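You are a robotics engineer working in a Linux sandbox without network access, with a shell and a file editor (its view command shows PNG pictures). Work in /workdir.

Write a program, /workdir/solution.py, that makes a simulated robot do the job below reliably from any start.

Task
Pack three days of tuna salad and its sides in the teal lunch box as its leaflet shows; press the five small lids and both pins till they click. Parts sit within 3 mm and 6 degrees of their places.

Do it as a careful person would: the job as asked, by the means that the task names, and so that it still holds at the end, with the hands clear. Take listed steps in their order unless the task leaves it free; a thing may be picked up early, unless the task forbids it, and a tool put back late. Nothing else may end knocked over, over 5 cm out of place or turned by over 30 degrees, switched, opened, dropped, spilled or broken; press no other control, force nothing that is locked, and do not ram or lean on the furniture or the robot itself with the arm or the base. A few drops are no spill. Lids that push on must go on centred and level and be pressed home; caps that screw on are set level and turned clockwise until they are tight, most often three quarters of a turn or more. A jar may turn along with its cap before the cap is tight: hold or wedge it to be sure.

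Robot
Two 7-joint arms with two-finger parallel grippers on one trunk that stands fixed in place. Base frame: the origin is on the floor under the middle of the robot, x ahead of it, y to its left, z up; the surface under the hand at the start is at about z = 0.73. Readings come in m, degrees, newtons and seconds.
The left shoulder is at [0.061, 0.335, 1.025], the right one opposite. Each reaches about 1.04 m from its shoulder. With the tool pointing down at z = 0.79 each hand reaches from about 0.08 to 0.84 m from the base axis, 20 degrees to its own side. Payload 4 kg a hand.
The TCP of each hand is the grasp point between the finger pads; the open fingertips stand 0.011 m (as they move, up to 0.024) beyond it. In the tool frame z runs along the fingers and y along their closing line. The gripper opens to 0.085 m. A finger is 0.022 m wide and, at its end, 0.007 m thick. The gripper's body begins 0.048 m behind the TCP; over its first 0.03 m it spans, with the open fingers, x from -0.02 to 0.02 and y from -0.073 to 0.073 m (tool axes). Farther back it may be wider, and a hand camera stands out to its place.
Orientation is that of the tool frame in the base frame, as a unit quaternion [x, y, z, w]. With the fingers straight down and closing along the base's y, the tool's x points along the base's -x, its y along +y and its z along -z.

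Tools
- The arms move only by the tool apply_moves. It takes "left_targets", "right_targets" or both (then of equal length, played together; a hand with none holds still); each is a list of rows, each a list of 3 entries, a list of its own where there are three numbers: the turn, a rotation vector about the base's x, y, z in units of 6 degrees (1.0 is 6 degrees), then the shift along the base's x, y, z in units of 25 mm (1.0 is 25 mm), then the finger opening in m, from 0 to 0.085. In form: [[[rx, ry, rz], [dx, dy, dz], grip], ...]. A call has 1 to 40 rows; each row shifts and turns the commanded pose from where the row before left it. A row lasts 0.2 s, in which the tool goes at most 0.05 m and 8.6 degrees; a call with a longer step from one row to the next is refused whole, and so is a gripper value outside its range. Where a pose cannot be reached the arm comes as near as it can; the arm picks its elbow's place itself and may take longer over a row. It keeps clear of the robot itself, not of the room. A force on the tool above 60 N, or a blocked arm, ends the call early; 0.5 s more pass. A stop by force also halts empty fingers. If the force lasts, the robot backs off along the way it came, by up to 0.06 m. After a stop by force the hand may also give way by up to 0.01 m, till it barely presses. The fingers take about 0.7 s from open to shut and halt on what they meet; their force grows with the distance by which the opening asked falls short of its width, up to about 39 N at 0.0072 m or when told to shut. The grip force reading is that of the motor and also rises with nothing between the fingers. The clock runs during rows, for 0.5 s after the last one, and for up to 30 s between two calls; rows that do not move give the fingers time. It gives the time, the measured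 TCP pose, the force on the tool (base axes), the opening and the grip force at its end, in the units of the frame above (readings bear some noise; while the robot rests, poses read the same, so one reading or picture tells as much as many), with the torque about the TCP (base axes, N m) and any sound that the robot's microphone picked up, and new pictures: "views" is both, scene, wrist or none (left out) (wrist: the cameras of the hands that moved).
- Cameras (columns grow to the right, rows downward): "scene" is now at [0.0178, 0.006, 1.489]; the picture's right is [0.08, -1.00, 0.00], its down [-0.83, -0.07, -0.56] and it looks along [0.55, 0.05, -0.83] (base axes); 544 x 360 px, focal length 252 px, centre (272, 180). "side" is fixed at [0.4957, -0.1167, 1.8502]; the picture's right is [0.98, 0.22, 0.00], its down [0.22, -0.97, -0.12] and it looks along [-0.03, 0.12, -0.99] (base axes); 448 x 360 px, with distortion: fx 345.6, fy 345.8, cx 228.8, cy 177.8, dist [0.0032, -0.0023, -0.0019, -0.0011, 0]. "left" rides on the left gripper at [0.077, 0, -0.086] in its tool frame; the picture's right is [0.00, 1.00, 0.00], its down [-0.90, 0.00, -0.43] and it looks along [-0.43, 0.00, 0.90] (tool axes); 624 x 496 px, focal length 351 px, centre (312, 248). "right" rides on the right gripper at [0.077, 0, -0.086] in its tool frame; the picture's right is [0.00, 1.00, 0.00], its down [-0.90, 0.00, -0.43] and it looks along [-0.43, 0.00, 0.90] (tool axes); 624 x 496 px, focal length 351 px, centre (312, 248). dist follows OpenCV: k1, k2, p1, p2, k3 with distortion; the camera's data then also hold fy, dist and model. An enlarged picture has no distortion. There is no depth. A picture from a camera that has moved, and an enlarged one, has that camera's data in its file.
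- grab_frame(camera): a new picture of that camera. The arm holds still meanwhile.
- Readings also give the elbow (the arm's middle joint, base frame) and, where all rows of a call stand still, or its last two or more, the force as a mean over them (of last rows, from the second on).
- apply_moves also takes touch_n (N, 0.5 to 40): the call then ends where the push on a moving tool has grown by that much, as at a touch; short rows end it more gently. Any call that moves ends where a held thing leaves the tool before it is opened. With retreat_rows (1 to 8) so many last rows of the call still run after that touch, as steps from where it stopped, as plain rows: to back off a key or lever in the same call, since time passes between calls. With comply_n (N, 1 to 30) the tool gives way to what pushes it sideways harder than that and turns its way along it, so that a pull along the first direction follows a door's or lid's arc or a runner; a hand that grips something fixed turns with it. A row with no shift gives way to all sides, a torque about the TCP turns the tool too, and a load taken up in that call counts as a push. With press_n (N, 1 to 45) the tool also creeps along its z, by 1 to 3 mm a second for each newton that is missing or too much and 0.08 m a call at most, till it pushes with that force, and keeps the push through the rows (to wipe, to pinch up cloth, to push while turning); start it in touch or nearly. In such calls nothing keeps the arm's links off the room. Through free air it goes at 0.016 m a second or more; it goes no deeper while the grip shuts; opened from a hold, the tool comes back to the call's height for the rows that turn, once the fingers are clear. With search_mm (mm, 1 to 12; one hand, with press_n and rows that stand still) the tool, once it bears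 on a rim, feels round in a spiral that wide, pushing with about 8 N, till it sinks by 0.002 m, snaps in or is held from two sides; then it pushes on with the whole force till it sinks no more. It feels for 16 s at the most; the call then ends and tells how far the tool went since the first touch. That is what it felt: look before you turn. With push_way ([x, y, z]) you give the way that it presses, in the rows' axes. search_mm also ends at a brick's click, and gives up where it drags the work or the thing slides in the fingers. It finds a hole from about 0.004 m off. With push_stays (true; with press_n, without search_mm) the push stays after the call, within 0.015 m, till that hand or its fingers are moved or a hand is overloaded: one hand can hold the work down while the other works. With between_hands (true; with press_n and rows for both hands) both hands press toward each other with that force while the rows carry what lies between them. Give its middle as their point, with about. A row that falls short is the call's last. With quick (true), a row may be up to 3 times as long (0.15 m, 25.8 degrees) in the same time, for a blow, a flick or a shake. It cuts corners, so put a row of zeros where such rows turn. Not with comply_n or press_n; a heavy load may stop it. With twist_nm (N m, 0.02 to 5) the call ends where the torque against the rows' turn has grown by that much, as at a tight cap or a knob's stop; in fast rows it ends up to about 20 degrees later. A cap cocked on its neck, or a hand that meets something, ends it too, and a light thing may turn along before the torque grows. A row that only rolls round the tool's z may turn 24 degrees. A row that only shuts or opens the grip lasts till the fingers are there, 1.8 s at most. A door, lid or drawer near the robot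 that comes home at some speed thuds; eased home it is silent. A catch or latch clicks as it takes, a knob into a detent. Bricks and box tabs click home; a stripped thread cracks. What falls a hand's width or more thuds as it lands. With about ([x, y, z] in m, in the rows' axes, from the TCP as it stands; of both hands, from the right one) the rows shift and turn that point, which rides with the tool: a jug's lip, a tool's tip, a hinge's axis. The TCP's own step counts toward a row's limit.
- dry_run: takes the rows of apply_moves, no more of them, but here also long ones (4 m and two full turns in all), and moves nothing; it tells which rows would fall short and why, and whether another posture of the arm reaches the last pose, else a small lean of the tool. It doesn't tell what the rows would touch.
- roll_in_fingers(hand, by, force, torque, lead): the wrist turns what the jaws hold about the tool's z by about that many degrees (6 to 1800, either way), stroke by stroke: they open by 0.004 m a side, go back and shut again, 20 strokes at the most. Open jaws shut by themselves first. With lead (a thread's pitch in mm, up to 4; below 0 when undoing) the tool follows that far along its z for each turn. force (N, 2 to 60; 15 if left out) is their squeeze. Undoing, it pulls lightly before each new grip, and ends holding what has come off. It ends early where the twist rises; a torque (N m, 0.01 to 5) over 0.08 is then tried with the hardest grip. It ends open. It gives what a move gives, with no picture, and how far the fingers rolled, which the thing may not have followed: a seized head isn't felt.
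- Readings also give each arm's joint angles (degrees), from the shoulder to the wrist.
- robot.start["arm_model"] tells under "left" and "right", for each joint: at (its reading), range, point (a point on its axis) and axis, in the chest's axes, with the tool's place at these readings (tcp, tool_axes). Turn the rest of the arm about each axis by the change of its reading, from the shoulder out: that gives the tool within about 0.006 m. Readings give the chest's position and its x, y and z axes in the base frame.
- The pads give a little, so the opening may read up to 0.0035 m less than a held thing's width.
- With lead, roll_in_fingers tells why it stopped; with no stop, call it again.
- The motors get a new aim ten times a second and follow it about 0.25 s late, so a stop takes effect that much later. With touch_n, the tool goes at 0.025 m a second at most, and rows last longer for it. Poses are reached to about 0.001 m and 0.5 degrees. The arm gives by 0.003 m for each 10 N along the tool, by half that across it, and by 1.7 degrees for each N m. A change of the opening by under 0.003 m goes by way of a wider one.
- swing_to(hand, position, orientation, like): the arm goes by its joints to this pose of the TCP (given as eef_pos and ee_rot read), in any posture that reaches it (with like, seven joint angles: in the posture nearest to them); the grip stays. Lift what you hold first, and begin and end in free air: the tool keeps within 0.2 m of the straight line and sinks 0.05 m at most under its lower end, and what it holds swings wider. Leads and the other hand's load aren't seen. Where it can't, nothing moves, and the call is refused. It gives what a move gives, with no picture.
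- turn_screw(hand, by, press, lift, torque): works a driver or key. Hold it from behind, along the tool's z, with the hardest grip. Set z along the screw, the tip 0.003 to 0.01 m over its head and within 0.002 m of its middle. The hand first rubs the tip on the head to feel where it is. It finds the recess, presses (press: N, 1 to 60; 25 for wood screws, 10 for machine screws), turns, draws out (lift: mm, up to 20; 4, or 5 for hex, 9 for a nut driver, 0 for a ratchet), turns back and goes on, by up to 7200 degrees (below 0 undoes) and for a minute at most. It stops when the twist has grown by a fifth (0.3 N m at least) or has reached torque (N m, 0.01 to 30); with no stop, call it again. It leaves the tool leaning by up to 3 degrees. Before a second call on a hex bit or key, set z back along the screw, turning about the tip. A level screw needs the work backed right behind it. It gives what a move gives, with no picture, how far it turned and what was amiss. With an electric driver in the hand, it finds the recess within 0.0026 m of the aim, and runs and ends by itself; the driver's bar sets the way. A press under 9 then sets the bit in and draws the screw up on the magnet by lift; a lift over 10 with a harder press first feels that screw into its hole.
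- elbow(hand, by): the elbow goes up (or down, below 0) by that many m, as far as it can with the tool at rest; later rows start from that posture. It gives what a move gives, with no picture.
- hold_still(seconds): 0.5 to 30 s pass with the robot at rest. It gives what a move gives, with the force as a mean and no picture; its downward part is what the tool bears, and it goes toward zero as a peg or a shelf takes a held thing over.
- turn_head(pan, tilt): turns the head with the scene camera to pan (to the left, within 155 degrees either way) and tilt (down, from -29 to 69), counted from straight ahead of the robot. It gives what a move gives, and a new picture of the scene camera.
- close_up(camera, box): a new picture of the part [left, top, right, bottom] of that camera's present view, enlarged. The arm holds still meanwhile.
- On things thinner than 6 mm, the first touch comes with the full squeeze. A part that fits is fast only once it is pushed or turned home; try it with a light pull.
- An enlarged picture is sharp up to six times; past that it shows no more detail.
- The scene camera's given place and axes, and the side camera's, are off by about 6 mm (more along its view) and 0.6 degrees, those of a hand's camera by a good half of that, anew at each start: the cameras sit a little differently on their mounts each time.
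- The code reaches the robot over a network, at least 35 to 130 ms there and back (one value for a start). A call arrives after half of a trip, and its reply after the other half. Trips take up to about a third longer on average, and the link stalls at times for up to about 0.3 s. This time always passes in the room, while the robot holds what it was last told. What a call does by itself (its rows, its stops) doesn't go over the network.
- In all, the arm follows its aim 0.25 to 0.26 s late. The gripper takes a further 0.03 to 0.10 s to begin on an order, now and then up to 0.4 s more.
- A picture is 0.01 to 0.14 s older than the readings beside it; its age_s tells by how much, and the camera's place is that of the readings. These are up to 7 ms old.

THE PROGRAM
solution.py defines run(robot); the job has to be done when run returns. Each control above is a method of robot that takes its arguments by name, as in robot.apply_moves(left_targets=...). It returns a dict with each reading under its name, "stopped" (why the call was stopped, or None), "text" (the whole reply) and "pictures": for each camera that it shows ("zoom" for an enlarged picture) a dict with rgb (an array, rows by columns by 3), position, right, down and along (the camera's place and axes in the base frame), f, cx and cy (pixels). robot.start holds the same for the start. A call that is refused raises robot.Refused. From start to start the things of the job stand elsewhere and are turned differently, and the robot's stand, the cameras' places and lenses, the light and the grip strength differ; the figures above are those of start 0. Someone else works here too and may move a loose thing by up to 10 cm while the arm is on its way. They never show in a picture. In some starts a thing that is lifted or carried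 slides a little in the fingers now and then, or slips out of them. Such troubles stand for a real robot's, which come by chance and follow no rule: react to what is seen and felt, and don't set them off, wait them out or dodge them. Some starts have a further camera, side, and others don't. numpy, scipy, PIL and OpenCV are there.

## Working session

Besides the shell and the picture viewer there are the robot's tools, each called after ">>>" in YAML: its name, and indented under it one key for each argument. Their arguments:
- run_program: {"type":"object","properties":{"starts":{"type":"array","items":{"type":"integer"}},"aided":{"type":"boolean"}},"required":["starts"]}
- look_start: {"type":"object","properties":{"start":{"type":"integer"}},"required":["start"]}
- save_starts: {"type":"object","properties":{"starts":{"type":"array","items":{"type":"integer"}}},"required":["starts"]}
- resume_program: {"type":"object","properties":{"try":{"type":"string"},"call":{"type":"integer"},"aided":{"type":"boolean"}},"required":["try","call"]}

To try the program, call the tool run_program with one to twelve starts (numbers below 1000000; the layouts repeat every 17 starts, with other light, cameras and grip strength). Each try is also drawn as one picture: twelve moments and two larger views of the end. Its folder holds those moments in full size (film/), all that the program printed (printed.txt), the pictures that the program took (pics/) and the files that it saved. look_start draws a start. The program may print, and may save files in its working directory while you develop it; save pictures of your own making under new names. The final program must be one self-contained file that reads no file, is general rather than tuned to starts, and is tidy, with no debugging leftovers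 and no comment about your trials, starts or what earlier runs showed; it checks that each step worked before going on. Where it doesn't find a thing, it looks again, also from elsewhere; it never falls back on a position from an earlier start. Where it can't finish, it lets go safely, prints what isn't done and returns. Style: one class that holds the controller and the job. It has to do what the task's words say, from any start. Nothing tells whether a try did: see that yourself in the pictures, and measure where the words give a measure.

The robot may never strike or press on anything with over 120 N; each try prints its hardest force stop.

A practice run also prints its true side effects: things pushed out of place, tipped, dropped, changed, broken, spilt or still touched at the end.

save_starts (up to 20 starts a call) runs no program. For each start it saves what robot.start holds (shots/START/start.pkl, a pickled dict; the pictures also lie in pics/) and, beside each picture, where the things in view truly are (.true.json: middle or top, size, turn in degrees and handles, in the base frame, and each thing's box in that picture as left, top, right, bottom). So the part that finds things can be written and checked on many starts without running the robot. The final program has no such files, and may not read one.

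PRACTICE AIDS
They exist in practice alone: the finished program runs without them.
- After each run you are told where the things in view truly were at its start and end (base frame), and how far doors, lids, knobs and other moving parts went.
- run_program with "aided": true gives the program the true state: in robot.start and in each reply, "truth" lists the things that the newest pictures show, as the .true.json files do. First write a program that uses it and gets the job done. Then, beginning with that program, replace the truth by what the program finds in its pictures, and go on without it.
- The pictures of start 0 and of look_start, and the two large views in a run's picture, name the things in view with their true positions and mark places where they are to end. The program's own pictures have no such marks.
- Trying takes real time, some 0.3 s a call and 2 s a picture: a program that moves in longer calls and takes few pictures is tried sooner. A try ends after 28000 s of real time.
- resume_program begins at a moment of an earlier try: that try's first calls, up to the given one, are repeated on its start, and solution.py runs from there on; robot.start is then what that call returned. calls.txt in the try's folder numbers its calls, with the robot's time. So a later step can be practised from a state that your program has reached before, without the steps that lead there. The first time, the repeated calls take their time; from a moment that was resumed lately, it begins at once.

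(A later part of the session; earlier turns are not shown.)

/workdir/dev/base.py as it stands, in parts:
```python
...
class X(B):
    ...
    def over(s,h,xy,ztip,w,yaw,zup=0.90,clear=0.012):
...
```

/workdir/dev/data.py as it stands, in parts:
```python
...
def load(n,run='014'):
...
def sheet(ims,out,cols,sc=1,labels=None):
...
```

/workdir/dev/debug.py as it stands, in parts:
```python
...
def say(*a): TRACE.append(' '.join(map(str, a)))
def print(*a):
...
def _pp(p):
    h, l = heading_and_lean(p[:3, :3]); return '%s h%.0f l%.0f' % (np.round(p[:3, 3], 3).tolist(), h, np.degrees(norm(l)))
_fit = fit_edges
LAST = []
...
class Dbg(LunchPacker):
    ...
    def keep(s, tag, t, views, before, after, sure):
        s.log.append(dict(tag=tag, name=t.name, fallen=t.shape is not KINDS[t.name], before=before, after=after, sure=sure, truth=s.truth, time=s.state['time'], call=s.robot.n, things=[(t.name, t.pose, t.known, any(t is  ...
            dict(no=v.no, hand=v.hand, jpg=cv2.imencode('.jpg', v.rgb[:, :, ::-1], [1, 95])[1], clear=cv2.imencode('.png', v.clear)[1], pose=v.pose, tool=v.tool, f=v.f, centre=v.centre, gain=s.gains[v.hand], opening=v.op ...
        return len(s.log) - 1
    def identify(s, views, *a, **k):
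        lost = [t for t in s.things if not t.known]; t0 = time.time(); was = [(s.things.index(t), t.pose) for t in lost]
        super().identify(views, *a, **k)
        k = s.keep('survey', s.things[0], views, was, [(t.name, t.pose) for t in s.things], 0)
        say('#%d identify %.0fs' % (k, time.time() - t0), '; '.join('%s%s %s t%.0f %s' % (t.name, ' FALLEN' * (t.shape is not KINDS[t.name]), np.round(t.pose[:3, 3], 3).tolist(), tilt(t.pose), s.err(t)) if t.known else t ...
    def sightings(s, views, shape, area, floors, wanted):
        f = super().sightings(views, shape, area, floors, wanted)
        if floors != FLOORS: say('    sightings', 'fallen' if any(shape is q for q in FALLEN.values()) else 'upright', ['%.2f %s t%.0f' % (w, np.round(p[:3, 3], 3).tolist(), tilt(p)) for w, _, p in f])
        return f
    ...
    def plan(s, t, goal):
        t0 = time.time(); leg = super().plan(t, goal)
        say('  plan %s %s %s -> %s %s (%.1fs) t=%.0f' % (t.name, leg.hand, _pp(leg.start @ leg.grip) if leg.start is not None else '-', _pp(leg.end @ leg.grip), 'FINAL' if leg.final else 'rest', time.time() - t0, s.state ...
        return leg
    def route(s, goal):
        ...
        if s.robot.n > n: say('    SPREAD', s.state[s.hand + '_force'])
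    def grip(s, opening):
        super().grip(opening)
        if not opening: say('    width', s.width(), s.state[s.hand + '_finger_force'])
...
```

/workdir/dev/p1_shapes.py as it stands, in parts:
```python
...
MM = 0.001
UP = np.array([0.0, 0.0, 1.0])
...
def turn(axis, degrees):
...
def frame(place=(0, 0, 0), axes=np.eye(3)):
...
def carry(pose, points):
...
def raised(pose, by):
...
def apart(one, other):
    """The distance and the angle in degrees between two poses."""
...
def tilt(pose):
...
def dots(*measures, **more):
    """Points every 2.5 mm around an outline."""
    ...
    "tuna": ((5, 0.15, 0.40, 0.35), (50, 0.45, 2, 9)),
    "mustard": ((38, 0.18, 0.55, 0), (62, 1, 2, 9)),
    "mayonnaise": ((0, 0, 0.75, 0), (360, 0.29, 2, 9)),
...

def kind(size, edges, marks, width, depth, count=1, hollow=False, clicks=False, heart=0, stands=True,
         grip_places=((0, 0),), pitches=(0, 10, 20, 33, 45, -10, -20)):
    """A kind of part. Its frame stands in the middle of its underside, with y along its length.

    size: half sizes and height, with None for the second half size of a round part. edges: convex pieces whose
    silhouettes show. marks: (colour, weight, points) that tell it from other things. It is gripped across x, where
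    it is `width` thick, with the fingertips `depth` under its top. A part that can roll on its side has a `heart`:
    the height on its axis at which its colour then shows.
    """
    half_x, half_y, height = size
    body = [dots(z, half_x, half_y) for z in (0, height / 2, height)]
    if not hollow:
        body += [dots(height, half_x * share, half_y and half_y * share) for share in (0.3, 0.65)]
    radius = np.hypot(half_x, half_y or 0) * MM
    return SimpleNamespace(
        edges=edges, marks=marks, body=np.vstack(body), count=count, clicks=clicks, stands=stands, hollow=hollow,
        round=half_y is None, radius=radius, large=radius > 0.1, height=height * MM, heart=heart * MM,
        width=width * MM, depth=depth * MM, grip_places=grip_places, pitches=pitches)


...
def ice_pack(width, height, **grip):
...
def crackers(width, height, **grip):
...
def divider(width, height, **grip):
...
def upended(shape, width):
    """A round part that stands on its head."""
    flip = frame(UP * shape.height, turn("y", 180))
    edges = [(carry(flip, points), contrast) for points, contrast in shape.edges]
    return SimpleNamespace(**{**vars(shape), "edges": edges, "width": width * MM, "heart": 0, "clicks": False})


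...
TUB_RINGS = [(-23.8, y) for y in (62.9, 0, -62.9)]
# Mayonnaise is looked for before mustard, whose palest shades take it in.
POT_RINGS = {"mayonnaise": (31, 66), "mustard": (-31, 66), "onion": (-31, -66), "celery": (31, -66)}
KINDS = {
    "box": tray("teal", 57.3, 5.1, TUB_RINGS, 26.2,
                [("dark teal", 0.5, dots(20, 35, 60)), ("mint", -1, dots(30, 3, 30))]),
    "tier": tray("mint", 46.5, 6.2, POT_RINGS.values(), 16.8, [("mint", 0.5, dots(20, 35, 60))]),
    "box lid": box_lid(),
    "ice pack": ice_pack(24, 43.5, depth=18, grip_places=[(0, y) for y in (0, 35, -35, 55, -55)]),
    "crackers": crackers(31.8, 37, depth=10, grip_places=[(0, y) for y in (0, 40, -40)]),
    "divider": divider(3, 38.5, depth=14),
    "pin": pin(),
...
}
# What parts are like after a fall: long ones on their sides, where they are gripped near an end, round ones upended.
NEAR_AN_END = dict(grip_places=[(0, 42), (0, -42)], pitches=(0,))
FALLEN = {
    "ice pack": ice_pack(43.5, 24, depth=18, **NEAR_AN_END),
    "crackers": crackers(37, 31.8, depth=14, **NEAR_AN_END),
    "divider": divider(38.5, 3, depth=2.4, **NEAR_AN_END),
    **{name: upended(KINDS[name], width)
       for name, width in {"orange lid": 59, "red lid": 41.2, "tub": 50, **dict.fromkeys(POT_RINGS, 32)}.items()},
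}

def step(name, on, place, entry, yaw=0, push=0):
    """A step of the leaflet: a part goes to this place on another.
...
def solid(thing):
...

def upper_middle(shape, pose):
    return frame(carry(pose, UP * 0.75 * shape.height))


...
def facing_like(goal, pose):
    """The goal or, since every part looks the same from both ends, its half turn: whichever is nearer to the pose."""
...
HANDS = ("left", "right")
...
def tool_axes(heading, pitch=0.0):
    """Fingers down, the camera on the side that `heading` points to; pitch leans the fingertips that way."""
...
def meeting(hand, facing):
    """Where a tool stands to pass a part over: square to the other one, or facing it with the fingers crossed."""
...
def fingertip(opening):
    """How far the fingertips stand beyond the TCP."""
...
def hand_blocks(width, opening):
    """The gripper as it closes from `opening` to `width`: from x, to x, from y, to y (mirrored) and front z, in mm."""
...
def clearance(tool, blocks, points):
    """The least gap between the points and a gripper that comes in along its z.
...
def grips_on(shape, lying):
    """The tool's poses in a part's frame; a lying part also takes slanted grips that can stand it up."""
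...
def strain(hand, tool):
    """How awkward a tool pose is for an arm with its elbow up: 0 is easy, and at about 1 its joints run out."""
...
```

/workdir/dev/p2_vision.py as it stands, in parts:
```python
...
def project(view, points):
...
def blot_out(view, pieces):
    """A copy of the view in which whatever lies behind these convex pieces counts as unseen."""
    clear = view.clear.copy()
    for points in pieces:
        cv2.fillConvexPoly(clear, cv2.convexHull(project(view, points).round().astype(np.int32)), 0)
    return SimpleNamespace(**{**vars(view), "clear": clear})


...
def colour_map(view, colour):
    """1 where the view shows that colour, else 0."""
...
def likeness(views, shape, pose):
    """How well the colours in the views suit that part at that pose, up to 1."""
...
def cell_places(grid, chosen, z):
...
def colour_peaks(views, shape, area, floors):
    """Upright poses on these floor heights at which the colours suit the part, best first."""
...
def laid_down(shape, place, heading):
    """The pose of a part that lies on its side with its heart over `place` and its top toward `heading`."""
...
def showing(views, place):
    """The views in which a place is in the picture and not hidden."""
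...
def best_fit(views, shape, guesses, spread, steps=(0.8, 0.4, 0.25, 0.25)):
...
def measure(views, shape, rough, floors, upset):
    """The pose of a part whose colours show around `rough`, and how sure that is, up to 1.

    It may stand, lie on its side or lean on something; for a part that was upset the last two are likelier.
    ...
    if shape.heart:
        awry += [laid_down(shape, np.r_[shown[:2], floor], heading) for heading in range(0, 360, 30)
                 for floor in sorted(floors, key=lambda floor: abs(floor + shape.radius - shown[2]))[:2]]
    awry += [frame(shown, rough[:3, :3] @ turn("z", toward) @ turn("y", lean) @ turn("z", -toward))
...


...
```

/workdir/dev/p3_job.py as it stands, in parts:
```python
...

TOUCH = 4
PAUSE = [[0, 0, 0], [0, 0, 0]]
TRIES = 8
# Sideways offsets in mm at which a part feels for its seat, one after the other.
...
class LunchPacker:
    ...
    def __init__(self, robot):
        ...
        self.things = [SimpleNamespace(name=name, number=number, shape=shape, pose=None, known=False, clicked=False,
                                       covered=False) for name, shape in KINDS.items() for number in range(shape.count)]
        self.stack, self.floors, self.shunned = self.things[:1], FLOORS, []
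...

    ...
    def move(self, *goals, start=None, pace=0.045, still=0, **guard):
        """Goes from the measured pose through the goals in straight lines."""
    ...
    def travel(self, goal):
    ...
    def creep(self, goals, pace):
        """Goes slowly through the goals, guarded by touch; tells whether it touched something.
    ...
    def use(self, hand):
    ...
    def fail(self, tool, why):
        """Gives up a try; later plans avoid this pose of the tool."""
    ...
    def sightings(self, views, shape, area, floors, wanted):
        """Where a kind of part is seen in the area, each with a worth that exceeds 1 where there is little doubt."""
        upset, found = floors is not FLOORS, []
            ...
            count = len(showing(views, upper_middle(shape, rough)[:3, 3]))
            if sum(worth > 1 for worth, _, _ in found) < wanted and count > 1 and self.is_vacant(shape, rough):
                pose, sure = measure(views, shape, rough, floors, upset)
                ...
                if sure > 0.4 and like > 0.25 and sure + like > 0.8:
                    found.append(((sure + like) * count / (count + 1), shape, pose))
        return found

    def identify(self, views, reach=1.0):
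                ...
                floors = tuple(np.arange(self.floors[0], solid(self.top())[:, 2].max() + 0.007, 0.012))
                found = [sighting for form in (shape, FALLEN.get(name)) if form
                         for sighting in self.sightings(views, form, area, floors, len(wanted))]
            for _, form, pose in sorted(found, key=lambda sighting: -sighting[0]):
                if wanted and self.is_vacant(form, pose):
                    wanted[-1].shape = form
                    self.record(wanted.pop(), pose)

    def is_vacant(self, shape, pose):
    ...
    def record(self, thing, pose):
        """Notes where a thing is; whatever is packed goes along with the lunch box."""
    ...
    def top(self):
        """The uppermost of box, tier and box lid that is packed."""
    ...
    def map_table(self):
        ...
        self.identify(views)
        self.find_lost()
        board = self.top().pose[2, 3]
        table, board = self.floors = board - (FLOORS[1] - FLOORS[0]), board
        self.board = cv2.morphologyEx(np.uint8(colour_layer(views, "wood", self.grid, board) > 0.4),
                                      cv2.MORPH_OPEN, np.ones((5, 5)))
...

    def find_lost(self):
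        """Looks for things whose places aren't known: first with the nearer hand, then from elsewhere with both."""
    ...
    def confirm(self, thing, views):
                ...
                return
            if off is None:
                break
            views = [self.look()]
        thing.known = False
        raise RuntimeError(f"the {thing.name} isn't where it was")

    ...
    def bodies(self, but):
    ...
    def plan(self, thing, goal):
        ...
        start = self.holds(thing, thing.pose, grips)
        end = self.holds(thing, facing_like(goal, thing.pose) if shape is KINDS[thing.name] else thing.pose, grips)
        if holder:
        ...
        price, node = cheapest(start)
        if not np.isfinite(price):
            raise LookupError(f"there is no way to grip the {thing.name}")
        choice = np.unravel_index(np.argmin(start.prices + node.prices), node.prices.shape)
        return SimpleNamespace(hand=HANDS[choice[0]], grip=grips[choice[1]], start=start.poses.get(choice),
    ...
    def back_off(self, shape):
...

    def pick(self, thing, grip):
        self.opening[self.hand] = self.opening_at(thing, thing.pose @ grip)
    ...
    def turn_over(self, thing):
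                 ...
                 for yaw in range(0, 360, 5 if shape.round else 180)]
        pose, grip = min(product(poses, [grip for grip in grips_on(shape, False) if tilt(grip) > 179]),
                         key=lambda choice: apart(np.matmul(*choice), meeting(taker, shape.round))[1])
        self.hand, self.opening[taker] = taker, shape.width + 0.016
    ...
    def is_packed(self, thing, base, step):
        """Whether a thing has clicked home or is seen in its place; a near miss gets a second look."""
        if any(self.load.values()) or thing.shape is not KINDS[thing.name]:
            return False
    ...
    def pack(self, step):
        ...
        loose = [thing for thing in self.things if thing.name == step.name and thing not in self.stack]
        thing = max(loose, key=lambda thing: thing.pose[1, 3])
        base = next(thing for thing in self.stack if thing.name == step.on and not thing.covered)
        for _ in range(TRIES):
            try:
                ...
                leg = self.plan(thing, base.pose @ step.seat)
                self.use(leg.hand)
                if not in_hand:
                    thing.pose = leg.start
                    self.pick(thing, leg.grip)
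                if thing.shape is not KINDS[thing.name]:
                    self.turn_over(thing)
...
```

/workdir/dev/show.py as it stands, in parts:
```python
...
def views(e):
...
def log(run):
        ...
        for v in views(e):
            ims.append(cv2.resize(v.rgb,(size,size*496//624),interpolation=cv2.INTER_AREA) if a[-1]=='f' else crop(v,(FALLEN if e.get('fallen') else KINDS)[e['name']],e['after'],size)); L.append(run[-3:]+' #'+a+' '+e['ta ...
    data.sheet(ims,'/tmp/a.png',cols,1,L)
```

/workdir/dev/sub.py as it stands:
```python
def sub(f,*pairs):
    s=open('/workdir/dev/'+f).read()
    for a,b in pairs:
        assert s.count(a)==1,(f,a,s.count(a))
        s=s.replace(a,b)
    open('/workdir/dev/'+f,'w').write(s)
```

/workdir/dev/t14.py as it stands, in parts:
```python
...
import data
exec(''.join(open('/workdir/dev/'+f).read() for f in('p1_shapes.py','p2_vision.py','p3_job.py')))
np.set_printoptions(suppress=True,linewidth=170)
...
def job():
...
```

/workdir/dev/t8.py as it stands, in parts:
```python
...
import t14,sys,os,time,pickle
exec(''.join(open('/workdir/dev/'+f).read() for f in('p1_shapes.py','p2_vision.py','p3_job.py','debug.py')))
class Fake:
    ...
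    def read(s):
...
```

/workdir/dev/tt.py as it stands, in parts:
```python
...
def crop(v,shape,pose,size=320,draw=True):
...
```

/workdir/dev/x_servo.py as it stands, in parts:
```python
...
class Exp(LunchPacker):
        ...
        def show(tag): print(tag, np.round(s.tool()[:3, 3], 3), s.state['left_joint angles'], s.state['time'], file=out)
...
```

```bash
cd /workdir; W=190 dev/lg runs/022_start38 | awk '/STEP tub/{p=1} p' | grep -v "carry at" | head -40;  W=190 dev/lg runs/022_start43 | grep -v "carry at" | tail -22
```

```text
STEP tub t=167 call 75
  plan tub right [0.699, -0.148, 0.787] h-45 l0 -> [0.52, 0.046, 0.787] h99 l0 rest (7.3s) t=167
   #11 refit tub sure 0.82 like 0.66 d [0.1, 0.5, 0.1] tilt 1.0 
    width 0.0536 32.2
   INJECTED drop of tub row 2 at [0.67, -0.117, 0.858] h-22 l0
   SHORT travel 226.3mm 121.0deg right [0.52, 0.047, 0.817] h99 l0 at [0.67, -0.117, 0.858] h-22 l0 strain 0.00 [11.8, 57.3, -19.8, 51.4, 17.4, 73.8, -49.8] w 0.0
!! Trying again: the tub slipped out of the fingers.
    sightings upright ['1.08 [0.697, -0.149, 0.743] t1']
    sightings fallen ['0.90 [0.699, -0.147, 0.748] t11']
#12 identify 13s tub [0.698, -0.149, 0.742] t0 
  plan tub right [0.698, -0.149, 0.787] h-45 l0 -> [0.52, 0.046, 0.787] h99 l0 rest (4.7s) t=209
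   #13 refit tub sure 0.82 like 0.66 d [0.5, 0.2, 0.1] tilt 1.1 
    width 0.0531 31.1
   #14 hold tub sure 0.77 d [-0.3, -0.1, 0.3] rot [0.1, 0.5, 0.0] 
      call 108 row 10 (right hand): TOUCH F [0.1, 0.4, 0.4]
   #15 refit tub sure 0.84 like 0.64 d [0.1, -0.0, 0.1] tilt 0.5 
  plan tub left [0.519, 0.043, 0.786] h-81 l10 -> [0.629, 0.156, 0.791] h-54 l10 FINAL (1.7s) t=247
   #16 refit tub sure 0.75 like 0.26 d [-0.2, 0.9, 0.2] tilt 0.1 
    width 0.0535 31.4
      call 118 row 9 (left hand): the held thing left the tool; the commanded pose is now the measured one | F [-0.3, -0.2, -0.8]
!! Trying again: the tub slipped out of the fingers.
    sightings upright []
    sightings fallen []
#17 identify 40s tub MISSING
    sightings upright []
    sightings fallen []
#18 identify 63s tub MISSING
    sightings upright []
    sightings fallen []
#19 identify 44s tub MISSING
!! Stopped: can't find the tub. Not done: tub, tub, tub, orange lid, orange lid, orange lid, tier, mustard, mayonnaise, red lid, red lid, onion, celery, divider, divider, crackers, box lid, 
END t=475 pictures 82 cpu 221
    lower True [1.0, 0.4, 0.3] F [-0.9, -0.6, 0.4] clicked False
   #19 refit box sure 0.84 like 0.97 d [0.3, 0.2, 0.3] tilt 0.1 
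   #20 refit tub sure 0.88 like 0.67 d [1.1, 0.5, 0.4] tilt 0.4 
  done tub in box frame [-23.1, 0.1, 5.4]
STEP tub t=236 call 104
  plan tub right [0.625, -0.253, 0.775] h-54 l0 -> [0.578, 0.133, 0.792] h126 l0 FINAL (1.3s) t=236
   #21 refit tub sure 0.77 like 0.86 d [-0.1, -0.1, 0.1] tilt 0.5 
    width 0.0533 21.4
   INJECTED drop of tub row 15 at [0.591, 0.015, 0.863] h71 l0
   SHORT travel 118.8mm 54.6deg right [0.578, 0.133, 0.865] h126 l0 at [0.591, 0.015, 0.863] h71 l0 strain 0.70 [24.0, 55.3, -22.4, 55.6, 19.3, 72.3, 28.1] w 0.0
!! Trying again: the tub slipped out of the fingers.
    sightings upright []
    sightings fallen []
#22 identify 7s tub MISSING
    sightings upright []
    sightings fallen []
#23 identify 72s tub MISSING
    sightings upright []
    sightings fallen []
#24 identify 62s tub MISSING
!! Stopped: can't find the tub. Not done: tub, orange lid, orange lid, orange lid, tier, mustard, mayonnaise, red lid, red lid, onion, celery, divider, divider, crackers, box lid, pin, pin.
END t=441 pictures 76 cpu 190
```

```bash
cd /workdir/dev; export OMP_NUM_THREADS=1; cat > t31.py <<'E'
# t31.py RUN IDX KIND [x y z]: replay a logged re-survey; show crops round a point
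from t14 import *
import show
def setup(run,idx):
    e=show.log(run)[idx]; V=show.views(e); j=job(); j.floors=tuple(e['floors']); j.stack=[]
    for t,(n,p,k,st,fa) in zip(j.things,e['things']):
        t.pose,t.known=p,k; t.shape=FALLEN[n] if fa else KINDS[n]
        if st: j.stack.append(t)
    for i,p in e['before']: j.things[i].pose,j.things[i].known,j.things[i].shape=p,False,KINDS[j.things[i].name]
    return j,V
if __name__=='__main__':
    j,V=setup(sys.argv[1],int(sys.argv[2])); name=sys.argv[3]; w=[t for t in j.things if t.name==name and not t.known][0]
    floors=tuple(np.arange(j.floors[0], solid(j.top())[:,2].max()+0.007,0.012))
    for form in (KINDS[name],FALLEN.get(name)):
        if not form: continue
        sunk={f+form.radius-form.marks[0][2][0,2] for f in floors if form.heart}
        for rough in islice(colour_peaks(V,form,(w.pose[:3,3],0.28),{*floors,*sunk}),form.count+6):
            s=''
            if j.is_vacant(form,rough):
                pose,sure=measure(V,form,rough,floors,True); s=(pose[:3,3].round(3).tolist(),round(tilt(pose)),round(float(sure),2),round(likeness(V,form,pose),2))
            print(rough[:3,3].round(3),len(showing(V,upper_middle(form,rough)[:3,3])),round(likeness(V,form,rough),2),s)
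        print()
    if sys.argv[4:]:
        p=np.array(list(map(float,sys.argv[4:7]))); ims=[]; col=KINDS[name].marks[0][0]
        for v in showing(V,p)[:6]:
            c=project(v,p); r=0.07*v.f/((p-v.pose[:3,3])@v.pose[:3,2]); M=np.array([[100/r,0,100-c[0]*100/r],[0,100/r,100-c[1]*100/r]])
            ims.append(np.vstack([cv2.warpAffine(np.uint8(np.clip(v.image,0,255)),M,(200,200)),np.dstack([cv2.warpAffine(colour_map(v,col)*255,M,(200,200))]*3)]))
        cv2.imwrite('/tmp/a.png',np.hstack(ims)[:,:,::-1])
E
python3 t31.py 022_start38 17 tub 0.553 0.105 0.767; cp /tmp/a.png /tmp/b.png; python3 t31.py 022_start43 23 tub 0.624 0.03 0.762; python3 -c "
import cv2,numpy as np
a,b=cv2.imread('/tmp/b.png'),cv2.imread('/tmp/a.png'); w=max(a.shape[1],b.shape[1]); cv2.imwrite('/tmp/a.png',np.vstack([np.pad(x,((0,0),(0,w-x.shape[1]),(0,0))) for x in (a,b)]))"
```

```text
[ 0.453 -0.099  0.748] 1 0.29 ([0.475, -0.098, 0.79], 81, 0.33, np.float64(0.22))
[ 0.467 -0.055  0.796] 1 0.25 ([0.477, -0.055, 0.801], 72, 0.48, np.float64(0.08))
[0.443 0.167 0.724] 5 0.25 ([0.465, 0.166, 0.755], 77, 0.31, np.float64(0.03))
[0.485 0.165 0.724] 6 0.24 ([0.473, 0.129, 0.751], 60, 0.32, np.float64(-0.04))
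[0.497 0.119 0.802] 4 0.2 ([0.527, 0.118, 0.818], 54, 0.28, np.float64(0.01))
[0.545 0.111 0.724] 6 0.19 ([0.566, 0.105, 0.765], 87, 0.47, np.float64(0.07))
[0.761 0.313 0.73 ] 3 0.16 ([0.768, 0.295, 0.768], 83, 0.25, np.float64(0.09))

[ 0.455 -0.095  0.754] 1 0.33 ([0.438, -0.094, 0.756], 18, 0.31, np.float64(0.12))
[ 0.469 -0.053  0.802] 1 0.25 ([0.448, -0.036, 0.811], 33, 0.32, np.float64(-0.03))
[0.479 0.175 0.73 ] 5 0.21 
[0.497 0.119 0.802] 4 0.2 ([0.48, 0.12, 0.805], 34, 0.26, np.float64(0.14))
[0.545 0.119 0.73 ] 6 0.18 ([0.557, 0.083, 0.748], 62, 0.38, np.float64(0.05))
[0.435 0.171 0.73 ] 5 0.17 ([0.47, 0.168, 0.753], 57, 0.29, np.float64(0.05))
[0.761 0.313 0.73 ] 3 0.16 ([0.781, 0.327, 0.734], 28, 0.26, np.float64(0.13))

[0.581 0.198 0.754] 7 0.95 
[0.577 0.26  0.754] 8 0.91 
[0.401 0.03  0.742] 5 0.46 
[ 0.401 -0.026  0.736] 6 0.4 
[0.481 0.024 0.736] 6 0.34 
[0.435 0.264 0.724] 6 0.24 ([0.419, 0.232, 0.748], 66, 0.38, np.float64(0.01))
[0.391 0.272 0.724] 6 0.23 ([0.396, 0.25, 0.753], 77, 0.39, np.float64(0.06))
[ 0.435 -0.058  0.802] 4 0.26 ([0.458, -0.058, 0.819], 59, 0.25, np.float64(0.17))
[0.441 0.2   0.724] 7 0.25 ([0.405, 0.204, 0.747], 67, 0.36, np.float64(0.04))

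[0.581 0.198 0.754] 7 0.95 
[0.577 0.26  0.754] 8 0.91 
[0.401 0.03  0.742] 5 0.46 
[ 0.397 -0.024  0.73 ] 6 0.37 
[0.481 0.022 0.742] 6 0.31 
[ 0.435 -0.058  0.802] 4 0.26 ([0.417, -0.046, 0.806], 31, 0.22, np.float64(0.16))
[0.391 0.272 0.73 ] 6 0.19 
[0.441 0.202 0.73 ] 6 0.23 ([0.402, 0.203, 0.741], 59, 0.36, np.float64(0.07))
[0.435 0.266 0.73 ] 6 0.19 ([0.414, 0.245, 0.741], 35, 0.39, np.float64(0.06))
```

View /tmp/a.png

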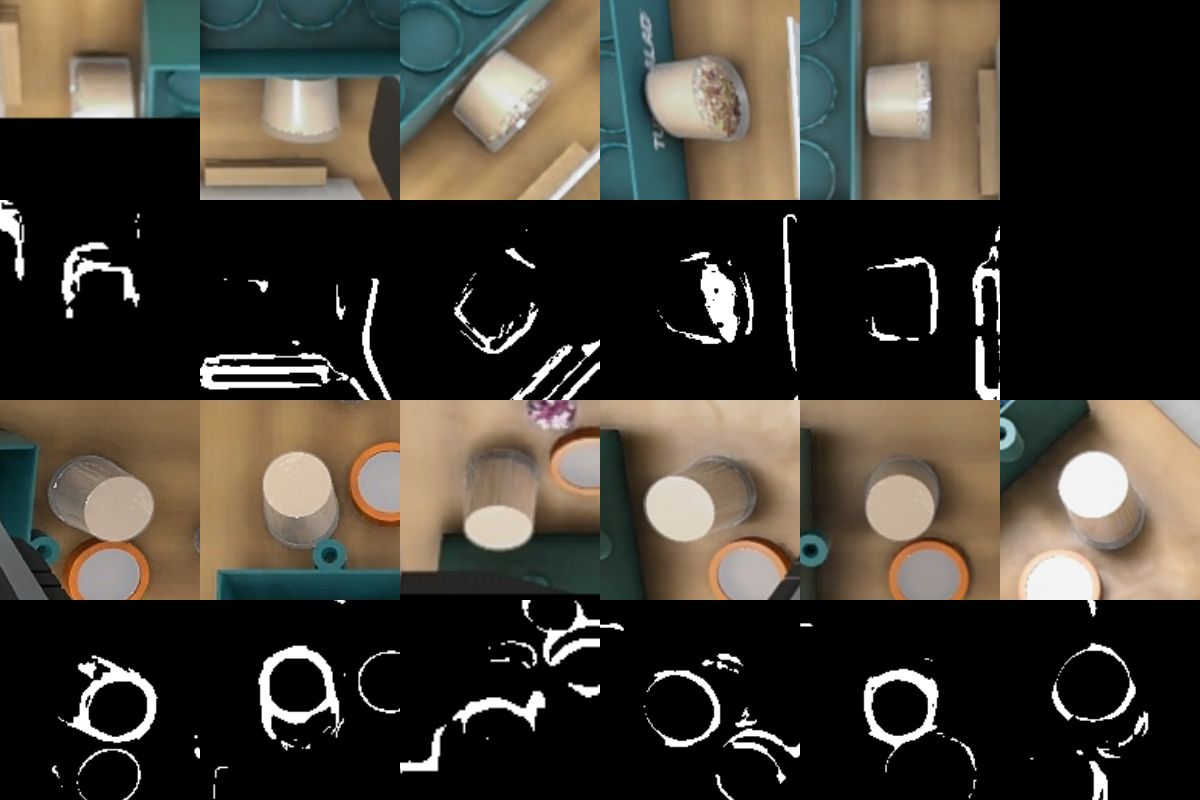

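```bash
cd /workdir/dev; export OMP_NUM_THREADS=1; cat > t32.py <<'E'
from t31 import *
for run,idx,p,q in (('022_start38',18,(0.553,0.105,0.767),(0.52,0.05,0.742)),('022_start43',23,(0.624,0.03,0.78),(0.67,0.03,0.742))):
    j,V=setup(run,idx)
    for v in showing(V,np.array(p)):
        colour_map(v,'red'); o=[]
        for c in (p,q):
            at=project(v,np.array(c)+np.vstack([dots(0,5),dots(0,12)])).round().astype(int); at=at[(at>=0).all(1)&(at<(624,496)).all(1)]
            o.append(np.median(v.maps['hsv'][at[:,1],at[:,0]]/50,axis=0).round(2) if len(at) else None)
        print(run,v.hand,*o)
E
python3 t32.py; cat tt.py | head -30
```

```text
022_start38 left [40.49  0.13  0.8   0.04] [33.91  0.44  0.64  0.06]
022_start38 left [40.74  0.11  0.8   0.16] None
022_start38 left [31.97  0.16  0.68  0.04] [32.55  0.44  0.5   0.04]
022_start38 right [33.66  0.16  0.68  0.08] [32.3   0.38  0.58  0.04]
022_start38 right [32.13  0.18  0.68  0.02] [31.64  0.3   0.7   0.04]
022_start38 right [51.18  0.1   0.78  0.18] [32.74  0.36  0.78  0.02]
022_start38 right [37.11  0.17  0.78  0.06] [32.48  0.38  0.64  0.04]
022_start43 left [29.14  0.18  0.72  0.02] [32.72  0.46  0.42  0.06]
022_start43 left [30.26  0.2   0.84  0.01] [32.44  0.46  0.58  0.04]
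022_start43 right [35.01  0.14  0.86  0.08] [30.51  0.32  0.72  0.02]
022_start43 right [35.63  0.1   0.86  0.  ] [29.24  0.26  0.75  0.04]
022_start43 right [31.85  0.2   0.76  0.  ] [31.99  0.38  0.56  0.02]
022_start43 right [0.   0.   0.94 0.  ] [29.95  0.3   0.8   0.02]
022_start43 right [59.98  0.12  0.94  0.  ] [59.98  0.12  0.94  0.11]
022_start43 right [32.36  0.2   0.84  0.  ] [32.45  0.4   0.6   0.04]
import sys,time,pickle; sys.path.insert(0,'/workdir/dev')
import cache, data
exec(open('/workdir/dev/p1_shapes.py').read()+open('/workdir/dev/p2_vision.py').read())
np.set_printoptions(suppress=True,linewidth=170)
NAMES={'box':'teal lunch box','tier':'green upper tier','box lid':'lunch box lid','ice pack':'ice pack','crackers':'cracker stack','divider':'tier divider','orange lid':'salad tub lid','tub':'tuna salad tub','onion':'diced onion pot','celery':'diced celery pot','mustard':'mustard pot','mayonnaise':'mayonnaise pot'}
def crop(v,shape,pose,size=320,draw=True):
    P=project(v,carry(pose,shape.body)); c=(P.max(0)+P.min(0))/2; r=(P.max(0)-P.min(0)).max()*0.65; sc=size/2/r
    M=np.array([[sc,0,size/2-sc*c[0]],[0,sc,size/2-sc*c[1]]])
    im=cv2.warpAffine(np.clip(v.image,0,255).astype(np.uint8),M,(size,size),flags=cv2.INTER_CUBIC)
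    for pts,_ in shape.edges if draw else []:
        q=cv2.convexHull((project(v,carry(pose,pts))*sc+M[:,2]).astype(np.float32))[:,0]
        for x,y in evenly(q,lambda l:int(l/5)+3)[0].round().astype(int):
            if 0<=x<size and 0<=y<size: im[y,x]=(255,255,0)
    return im
def visible(v,shape,pose):
    P=project(v,carry(pose,shape.body)).round().astype(int)
    ok=(P>=0).all(1)&(P<[624,496]).all(1)
    return v.clear[P[ok,1],P[ok,0]].sum()/len(P)
```

```bash
cd /workdir/dev; export OMP_NUM_THREADS=1; cp p1_shapes.py ../bak/p1_022.py; cp p2_vision.py ../bak/p2_022.py; cp p3_job.py ../bak/p3_022.py; python3 - <<'E'
from sub import sub
sub('p1_shapes.py',
('''    "mustard": ((38,''','''    "beige": ((22, 0.08, 0.60, 0), (62, 0.23, 2, 9)),
    "mustard": ((38,'''),
('''hollow=False, clicks=False, heart=0, stands=True,
''','''hollow=False, clicks=False, heart=0, stands=True, fallen=False,
'''),
('''    the height on its axis at which its colour then shows.
''','''    the height on its axis at which its colour then shows. A `fallen` one has to be turned over.
'''),
('''        width=width * MM, depth=depth * MM, grip_places=grip_places, pitches=pitches)
''','''        width=width * MM, depth=depth * MM, grip_places=grip_places, pitches=pitches, fallen=fallen)


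def variant(shape, **changes):
    return SimpleNamespace(**{**vars(shape), **changes})
'''),
('''    return SimpleNamespace(**{**vars(shape), "edges": edges, "width": width * MM, "heart": 0, "clicks": False})''',
'''    return variant(shape, edges=edges, width=width * MM, heart=0, clicks=False, fallen=True)'''),
('''# What parts are like after a fall: long ones on their sides, where they are gripped near an end, round ones upended.
NEAR_AN_END = dict(grip_places=[(0, 42), (0, -42)], pitches=(0,))
FALLEN = {
    "ice pack": ice_pack(43.5, 24, depth=18, **NEAR_AN_END),
    "crackers": crackers(37, 31.8, depth=14, **NEAR_AN_END),
    "divider": divider(38.5, 3, depth=2.4, **NEAR_AN_END),
    **{name: upended(KINDS[name], width)
       for name, width in {"orange lid": 59, "red lid": 41.2, "tub": 50, **dict.fromkeys(POT_RINGS, 32)}.items()},
}''','''# What else parts may be like after a fall: long ones on their sides, round ones upended, a tub with its tuna hidden.
ON_ITS_SIDE = dict(grip_places=[(0, y) for y in (20, -20, 42, -42)], pitches=(0,), fallen=True)
PALE_TUB = variant(KINDS["tub"], marks=[("beige", weight, points) for _, weight, points in KINDS["tub"].marks])
UPSET = {
    "ice pack": [ice_pack(43.5, 24, depth=11, **ON_ITS_SIDE)],
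    "crackers": [crackers(37, 31.8, depth=14, **ON_ITS_SIDE)],
    "divider": [divider(38.5, 3, depth=2.4, **ON_ITS_SIDE)],
    "tub": [PALE_TUB, upended(PALE_TUB, 50)],
    **{name: [upended(KINDS[name], width)]
       for name, width in {"orange lid": 59, "red lid": 41.2, **dict.fromkeys(POT_RINGS, 32)}.items()},
}'''),
('''    "divider": divider(3, 38.5, depth=14),''','''    "divider": divider(3, 38.5, depth=14, grip_places=[(0, y) for y in (0, 25, -25)]),'''),
('''grip_places=[(0, y) for y in (0, 40, -40)]),''','''grip_places=[(0, y) for y in (0, 25, -25, 40, -40)]),'''),
)
sub('p2_vision.py',('''    return SimpleNamespace(**{**vars(view), "clear": clear})''','''    return variant(view, clear=clear)'''))
s=open('p1_shapes.py').read()
s=s.replace('''def variant(shape, **changes):
    return SimpleNamespace(**{**vars(shape), **changes})''','''def variant(record, **changes):
    return SimpleNamespace(**{**vars(record), **changes})''')
open('p1_shapes.py','w').write(s)
sub('p3_job.py',
('''for form in (shape, FALLEN.get(name)) if form
''','''for form in (shape, *UPSET.get(name, []))
'''),
('''facing_like(goal, thing.pose) if shape is KINDS[thing.name] else thing.pose, grips)''','''thing.pose if shape.fallen else facing_like(goal, thing.pose), grips)'''),
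('''if any(self.load.values()) or thing.shape is not KINDS[thing.name]:''','''if any(self.load.values()) or thing.shape.fallen:'''),
('''                if thing.shape is not KINDS[thing.name]:''','''                if thing.shape.fallen:'''),
)
s=open('debug.py').read()
s=s.replace("fallen=t.shape is not KINDS[t.name]","fallen=form_of(t)").replace("any(t is q for q in s.stack), t.shape is not KINDS[t.name])","any(t is q for q in s.stack), form_of(t))").replace("' FALLEN' * (t.shape is not KINDS[t.name])","' FALLEN' * t.shape.fallen").replace("'fallen' if any(shape is q for q in FALLEN.values()) else 'upright'","'fallen' if shape.fallen else 'upright'")
s=s.replace("_fit = fit_edges","def form_of(t): return [t.shape is q for q in (KINDS[t.name], *UPSET.get(t.name, []))].index(True)\n_fit = fit_edges")
open('debug.py','w').write(s)
sub('show.py',("(FALLEN if e.get('fallen') else KINDS)[e['name']]","[KINDS[e['name']],*UPSET.get(e['name'],[])][int(e.get('fallen',0))]"))
sub('t31.py',("t.shape=FALLEN[n] if fa else KINDS[n]","t.shape=[KINDS[n],*UPSET.get(n,[])][int(fa)]"),("(KINDS[name],FALLEN.get(name)):","(KINDS[name],*UPSET.get(name,[]))[int(os.environ.get('FROM',0)):]:"))
E
FROM=1 python3 t31.py 022_start38 17 tub & FROM=1 python3 t31.py 022_start43 23 tub > /tmp/o2; wait; cat /tmp/o2
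```

```text
[0.553 0.109 0.76 ] 4 0.76 ([0.573, 0.109, 0.78], 86, 0.48, np.float64(0.49))
[0.477 0.003 0.724] 2 0.41 
[ 0.675 -0.077  0.736] 2 0.41 
[ 0.673 -0.037  0.784] 2 0.23 ([0.666, -0.004, 0.795], 58, 0.35, np.float64(0.02))
[0.437 0.175 0.742] 5 0.2 
[0.481 0.043 0.766] 2 0.19 ([0.476, 0.017, 0.783], 54, 0.25, np.float64(0.11))
[0.483 0.173 0.742] 5 0.15 ([0.447, 0.169, 0.764], 64, 0.32, np.float64(0.05))

[0.553 0.113 0.754] 4 0.74 ([0.558, 0.101, 0.75], 18, 0.46, np.float64(0.78))
[0.477 0.009 0.73 ] 2 0.39 
[ 0.677 -0.081  0.73 ] 2 0.41 
[ 0.671 -0.041  0.778] 2 0.24 ([0.667, -0.001, 0.788], 61, 0.35, np.float64(0.05))
[0.437 0.175 0.742] 5 0.2 
[0.483 0.173 0.742] 5 0.15 ([0.47, 0.148, 0.755], 49, 0.31, np.float64(0.05))
[0.555 0.071 0.73 ] 4 0.15 ([0.557, 0.076, 0.733], 6, 0.31, np.float64(0.21))

[0.623 0.028 0.754] 7 0.8 ([0.622, 0.028, 0.745], 10, 0.45, np.float64(0.75))
[0.485 0.02  0.748] 6 0.47 
[0.585 0.196 0.748] 7 0.29 
[0.583 0.262 0.754] 8 0.23 
[0.389 0.264 0.748] 5 0.2 
[0.437 0.272 0.748] 6 0.22 ([0.399, 0.268, 0.766], 64, 0.35, np.float64(0.15))
[0.425 0.116 0.802] 3 0.16 ([0.425, 0.1, 0.778], 7, 0.32, np.float64(0.0))
[0.431 0.224 0.748] 6 0.14 

[0.623 0.028 0.754] 7 0.8 ([0.625, 0.03, 0.742], 0, 0.65, np.float64(0.71))
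[0.483 0.022 0.742] 6 0.49 
[0.585 0.194 0.754] 7 0.26 
[0.583 0.262 0.754] 8 0.23 
[0.391 0.268 0.754] 5 0.18 
[0.433 0.27  0.742] 7 0.21 
[0.425 0.116 0.802] 3 0.16 ([0.423, 0.103, 0.771], 1, 0.33, np.float64(-0.0))
```

```bash
cd /workdir/dev; export OMP_NUM_THREADS=1; cat > t33.py <<'E'
from t31 import *
import tt
j,V=setup('022_start38',17); sh=UPSET['tub'][0]
p,s=best_fit(V,sh,[laid_down(sh,np.array([0.555,0.105,0.742]),h) for h in (160,170,180,190,200)],(3,3,3,5,5,5)); print(p[:3,3],p[:3,2],s,likeness(V,sh,p))
ims=[tt.crop(v,sh,p,300) for v in showing(V,p[:3,3]-(0.02,0,0))][:4]
j,V=setup('022_start43',23); sh=UPSET['tub'][1]
p,s=best_fit(V,sh,[frame((0.625,0.03,0.742))],(3,3,3,5,5,5)); print(p[:3,3],p[:3,2],s,likeness(V,sh,p))
ims+=[tt.crop(v,sh,p,300) for v in showing(V,p[:3,3])][:4]
data.sheet(ims,'/tmp/a.png',4,1,['']*8)
E
python3 t33.py
```

```text
[0.57358381 0.10535771 0.76574014] [-0.99488329  0.00028031  0.10103051] 0.6076461519170251 0.3321699785791061
[0.62453533 0.0296913  0.74163079] [-0.00176644  0.00318761  0.99999336] 0.6497421036366489 0.7164302981004735
```

View /tmp/a.png

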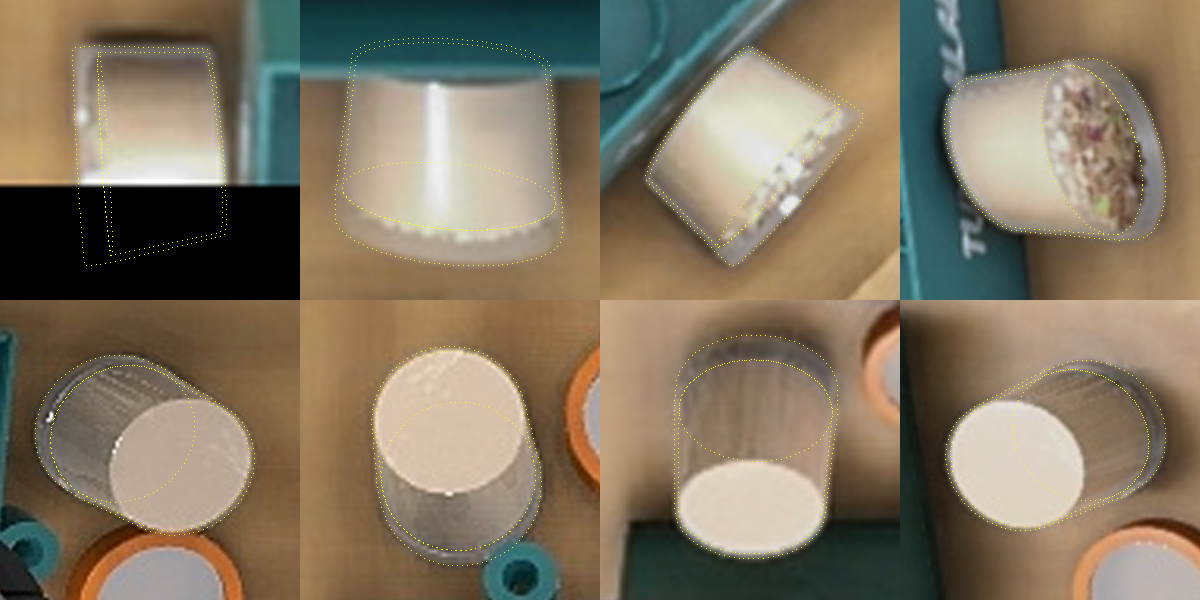

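```bash
cd /workdir/dev; export OMP_NUM_THREADS=1; python3 - <<'E'
from sub import sub
sub('p1_shapes.py',
('''# Mayonnaise is looked for before mustard, whose palest shades take it in.
POT_RINGS = {"mayonnaise": (31, 66), "mustard": (-31, 66), "onion": (-31, -66), "celery": (31, -66)}''',
'''# The pots are looked for in this order, since the colours of the last two take in pale shades of the others.
POT_RINGS = {"onion": (-31, -66), "celery": (31, -66), "mayonnaise": (31, 66), "mustard": (-31, 66)}'''),
('''PALE_TUB = variant(KINDS["tub"], marks=[("beige", weight, points) for _, weight, points in KINDS["tub"].marks])''',
'''PALE_TUB = variant(KINDS["tub"], marks=[("beige", 1, np.vstack([dots(24, 5), dots(24, 14)])), ("beige", -1, dots(24, 38))])'''))
sub('p2_vision.py',
('''        awry += [laid_down(shape, np.r_[shown[:2], floor], heading) for heading in range(0, 360, 30)
                 for floor in sorted(floors, key=lambda floor: abs(floor + shape.radius - shown[2]))[:2]]''',
'''        likely = {*floors[:2], *sorted(floors, key=lambda floor: abs(floor + shape.radius - shown[2]))[:2]}
        awry += [laid_down(shape, np.r_[shown[:2], floor], heading) for heading in range(0, 360, 30) for floor in likely]'''))
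sub('p3_job.py',
('''        """Where a kind of part is seen in the area, each with a worth that exceeds 1 where there is little doubt."""''',
'''        """Where a form of a part is seen in the area, each with a worth that exceeds 1 where there is little doubt."""'''),
('''if sum(worth > 1 for worth, _, _ in found) < wanted''','''if sum(seen.worth > 1 for seen in found) < wanted'''),
('''                    found.append(((sure + like) * count / (count + 1), shape, pose))''',
'''                    found.append(SimpleNamespace(shape=shape, pose=pose, sure=sure,
                                                 worth=(sure + like) * count / (count + 1)))'''),
('''            for _, form, pose in sorted(found, key=lambda sighting: -sighting[0]):
                if wanted and self.is_vacant(form, pose):
                    wanted[-1].shape = form
                    self.record(wanted.pop(), pose)
''','''            for place in [middle_of(seen) for seen in sorted(found, key=lambda seen: -seen.worth)]:
                best = max((seen for seen in found if norm(middle_of(seen) - place) < 0.02), key=lambda seen: seen.sure)
                if wanted and self.is_vacant(best.shape, best.pose):
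                    wanted[-1].shape = best.shape
                    self.record(wanted.pop(), best.pose)
'''),
# shove
('''    def pick(self, thing, grip):''','''    def drag(self, thing):
        """Draws a thing that leaves the fingers no room into the open, with their tips pressed on it."""
        body, middle = solid(thing), middle_of(thing)
        bottom, top = body[:, 2].min(), body[:, 2].max()
        edge = cell_places(self.grid, (self.board > 0) != (bottom > np.mean(self.floors)), bottom + 0.004)
        around = np.vstack([self.bodies(thing), self.clutter, edge[::2]])
        around = around[(around[:, 2] > bottom + 0.003) & (norm(around - middle, axis=1) < thing.shape.radius + 0.09)]
        plan, overhang = KDTree(body[:, :2]), np.maximum(around[:, 2] - top, 0) / 2
        shift = max((turn("z", way)[:, 0] * far for way in range(0, 360, 15) for far in (0.012, 0.022, 0.032)),
                    key=lambda shift: np.min(plan.query((around - shift)[:, :2])[0] - overhang, initial=0.04))
        tools = [frame([*middle[:2], top + fingertip(0)], tool_axes(heading)) for heading in range(-135, 136, 15)]
        hand, tool = min(product(HANDS, tools), key=lambda choice: strain(*choice) - 30 * min(
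            0.01, clearance(raised(choice[1], -0.01), hand_blocks(0, 0), self.bodies(thing))))
        self.use(hand)
        self.opening[hand] = 0.0
        self.travel(raised(tool, 0.025))
        if self.creep([raised(tool, bottom - top + 0.001)], pace=0.004):
            self.move(frame(shift) @ self.tool(), pace=0.003, press_n=DRAG)
        thing.known = False
        self.back_off(thing.shape)

    def pick(self, thing, grip):'''),
('''TOUCH = 4
''','''TOUCH, DRAG = 4, 10
'''),
('''TRIES = 8''','''TRIES = 12'''),
('''        if not np.isfinite(price):
            raise LookupError(f"there is no way to grip the {thing.name}")
''','''        if not np.isfinite(price):
            return None
'''),
('''        if off is None:
            self.fail(thing.pose @ grip, f"the fingers didn't get hold of the {thing.name}")
''','''        if off is None:
            thing.misses += 1
            self.fail(thing.pose @ grip, f"the fingers didn't get hold of the {thing.name}")
'''),
('''covered=False) for name''','''covered=False, misses=0) for name'''),
('''        thing = max(loose, key=lambda thing: thing.pose[1, 3])
''',''),
('''                self.find_lost()
                if self.is_packed''','''                self.find_lost()
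                thing = thing if thing and not thing.shape.fallen or any(self.load.values()) else max(
                    loose, key=lambda thing: thing.pose[1, 3] - thing.shape.fallen)
                if self.is_packed'''),
('''        base = next(thing for thing in self.stack if thing.name == step.on and not thing.covered)
''','''        base, thing = next(thing for thing in self.stack if thing.name == step.on and not thing.covered), None
'''),
('''                self.use(leg.hand)
                if not in_hand:''','''                if not leg and in_hand:
                    break
                if not leg or thing.misses >= 2 and (thing.shape.stands or thing.shape.fallen or tilt(thing.pose) > 20):
                    thing.misses = 0
                    self.drag(thing)
                    continue
                self.use(leg.hand)
                if not in_hand:'''),
# taker's grip clear of the giver
('''        pose, grip = min(product(poses, [grip for grip in grips_on(shape, False) if tilt(grip) > 179]),
                         key=lambda choice: apart(np.matmul(*choice), meeting(taker, shape.round))[1])''',
'''        choices = [(pose, grip) for pose, grip in product(poses, grips_on(shape, False)) if tilt(grip) > 179
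                   and (shape.round or abs((inv(self.tool()) @ pose @ grip)[0, 3]) > 0.04)]
        pose, grip = min(choices, key=lambda choice: round(apart(np.matmul(*choice), meeting(taker, shape.round))[1]))'''),
)
sub('p1_shapes.py',('''def upper_middle(shape, pose):''','''def middle_of(thing):
    return carry(thing.pose, UP * thing.shape.height / 2)


def upper_middle(shape, pose):'''))
sub('debug.py',
('''['%.2f %s t%.0f' % (w, np.round(p[:3, 3], 3).tolist(), tilt(p)) for w, _, p in f]''','''['%.2f/%.2f %s t%.0f' % (q.worth, q.sure, np.round(q.pose[:3, 3], 3).tolist(), tilt(q.pose)) for q in f]'''),
('''leg = super().plan(t, goal)
''','''leg = super().plan(t, goal)
        if not leg: return say('  NO PLAN', t.name, _pp(t.pose))
'''),
('''    def grip(s, opening):''','''    def drag(s, t):
        say('  DRAG', t.name, np.round(middle_of(t), 3), 'call', s.robot.n); super().drag(t); say('    dragged to', _pp(s.tool()))
    def grip(s, opening):'''))
E
sed -i 's/SPREAD|INJECTED/SPREAD|DRAG|dragged|NO PLAN|SKIP|INJECTED/' an
FROM=1 python3 t31.py 022_start38 17 tub | grep -B0 float | head -3; python3 t31.py 022_start43 23 tub | grep "^.0.62"
```

```text
[0.549 0.105 0.769] 4 0.77 ([0.574, 0.105, 0.766], 84, 0.61, np.float64(0.41))
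--
[ 0.679 -0.033  0.802] 2 0.3 ([0.698, -0.019, 0.815], 93, 0.31, np.float64(0.08))
[0.621 0.03  0.754] 7 0.84 ([0.629, 0.027, 0.744], 13, 0.46, np.float64(0.76))
[0.621 0.03  0.754] 7 0.84 ([0.625, 0.03, 0.742], 0, 0.65, np.float64(0.72))
```

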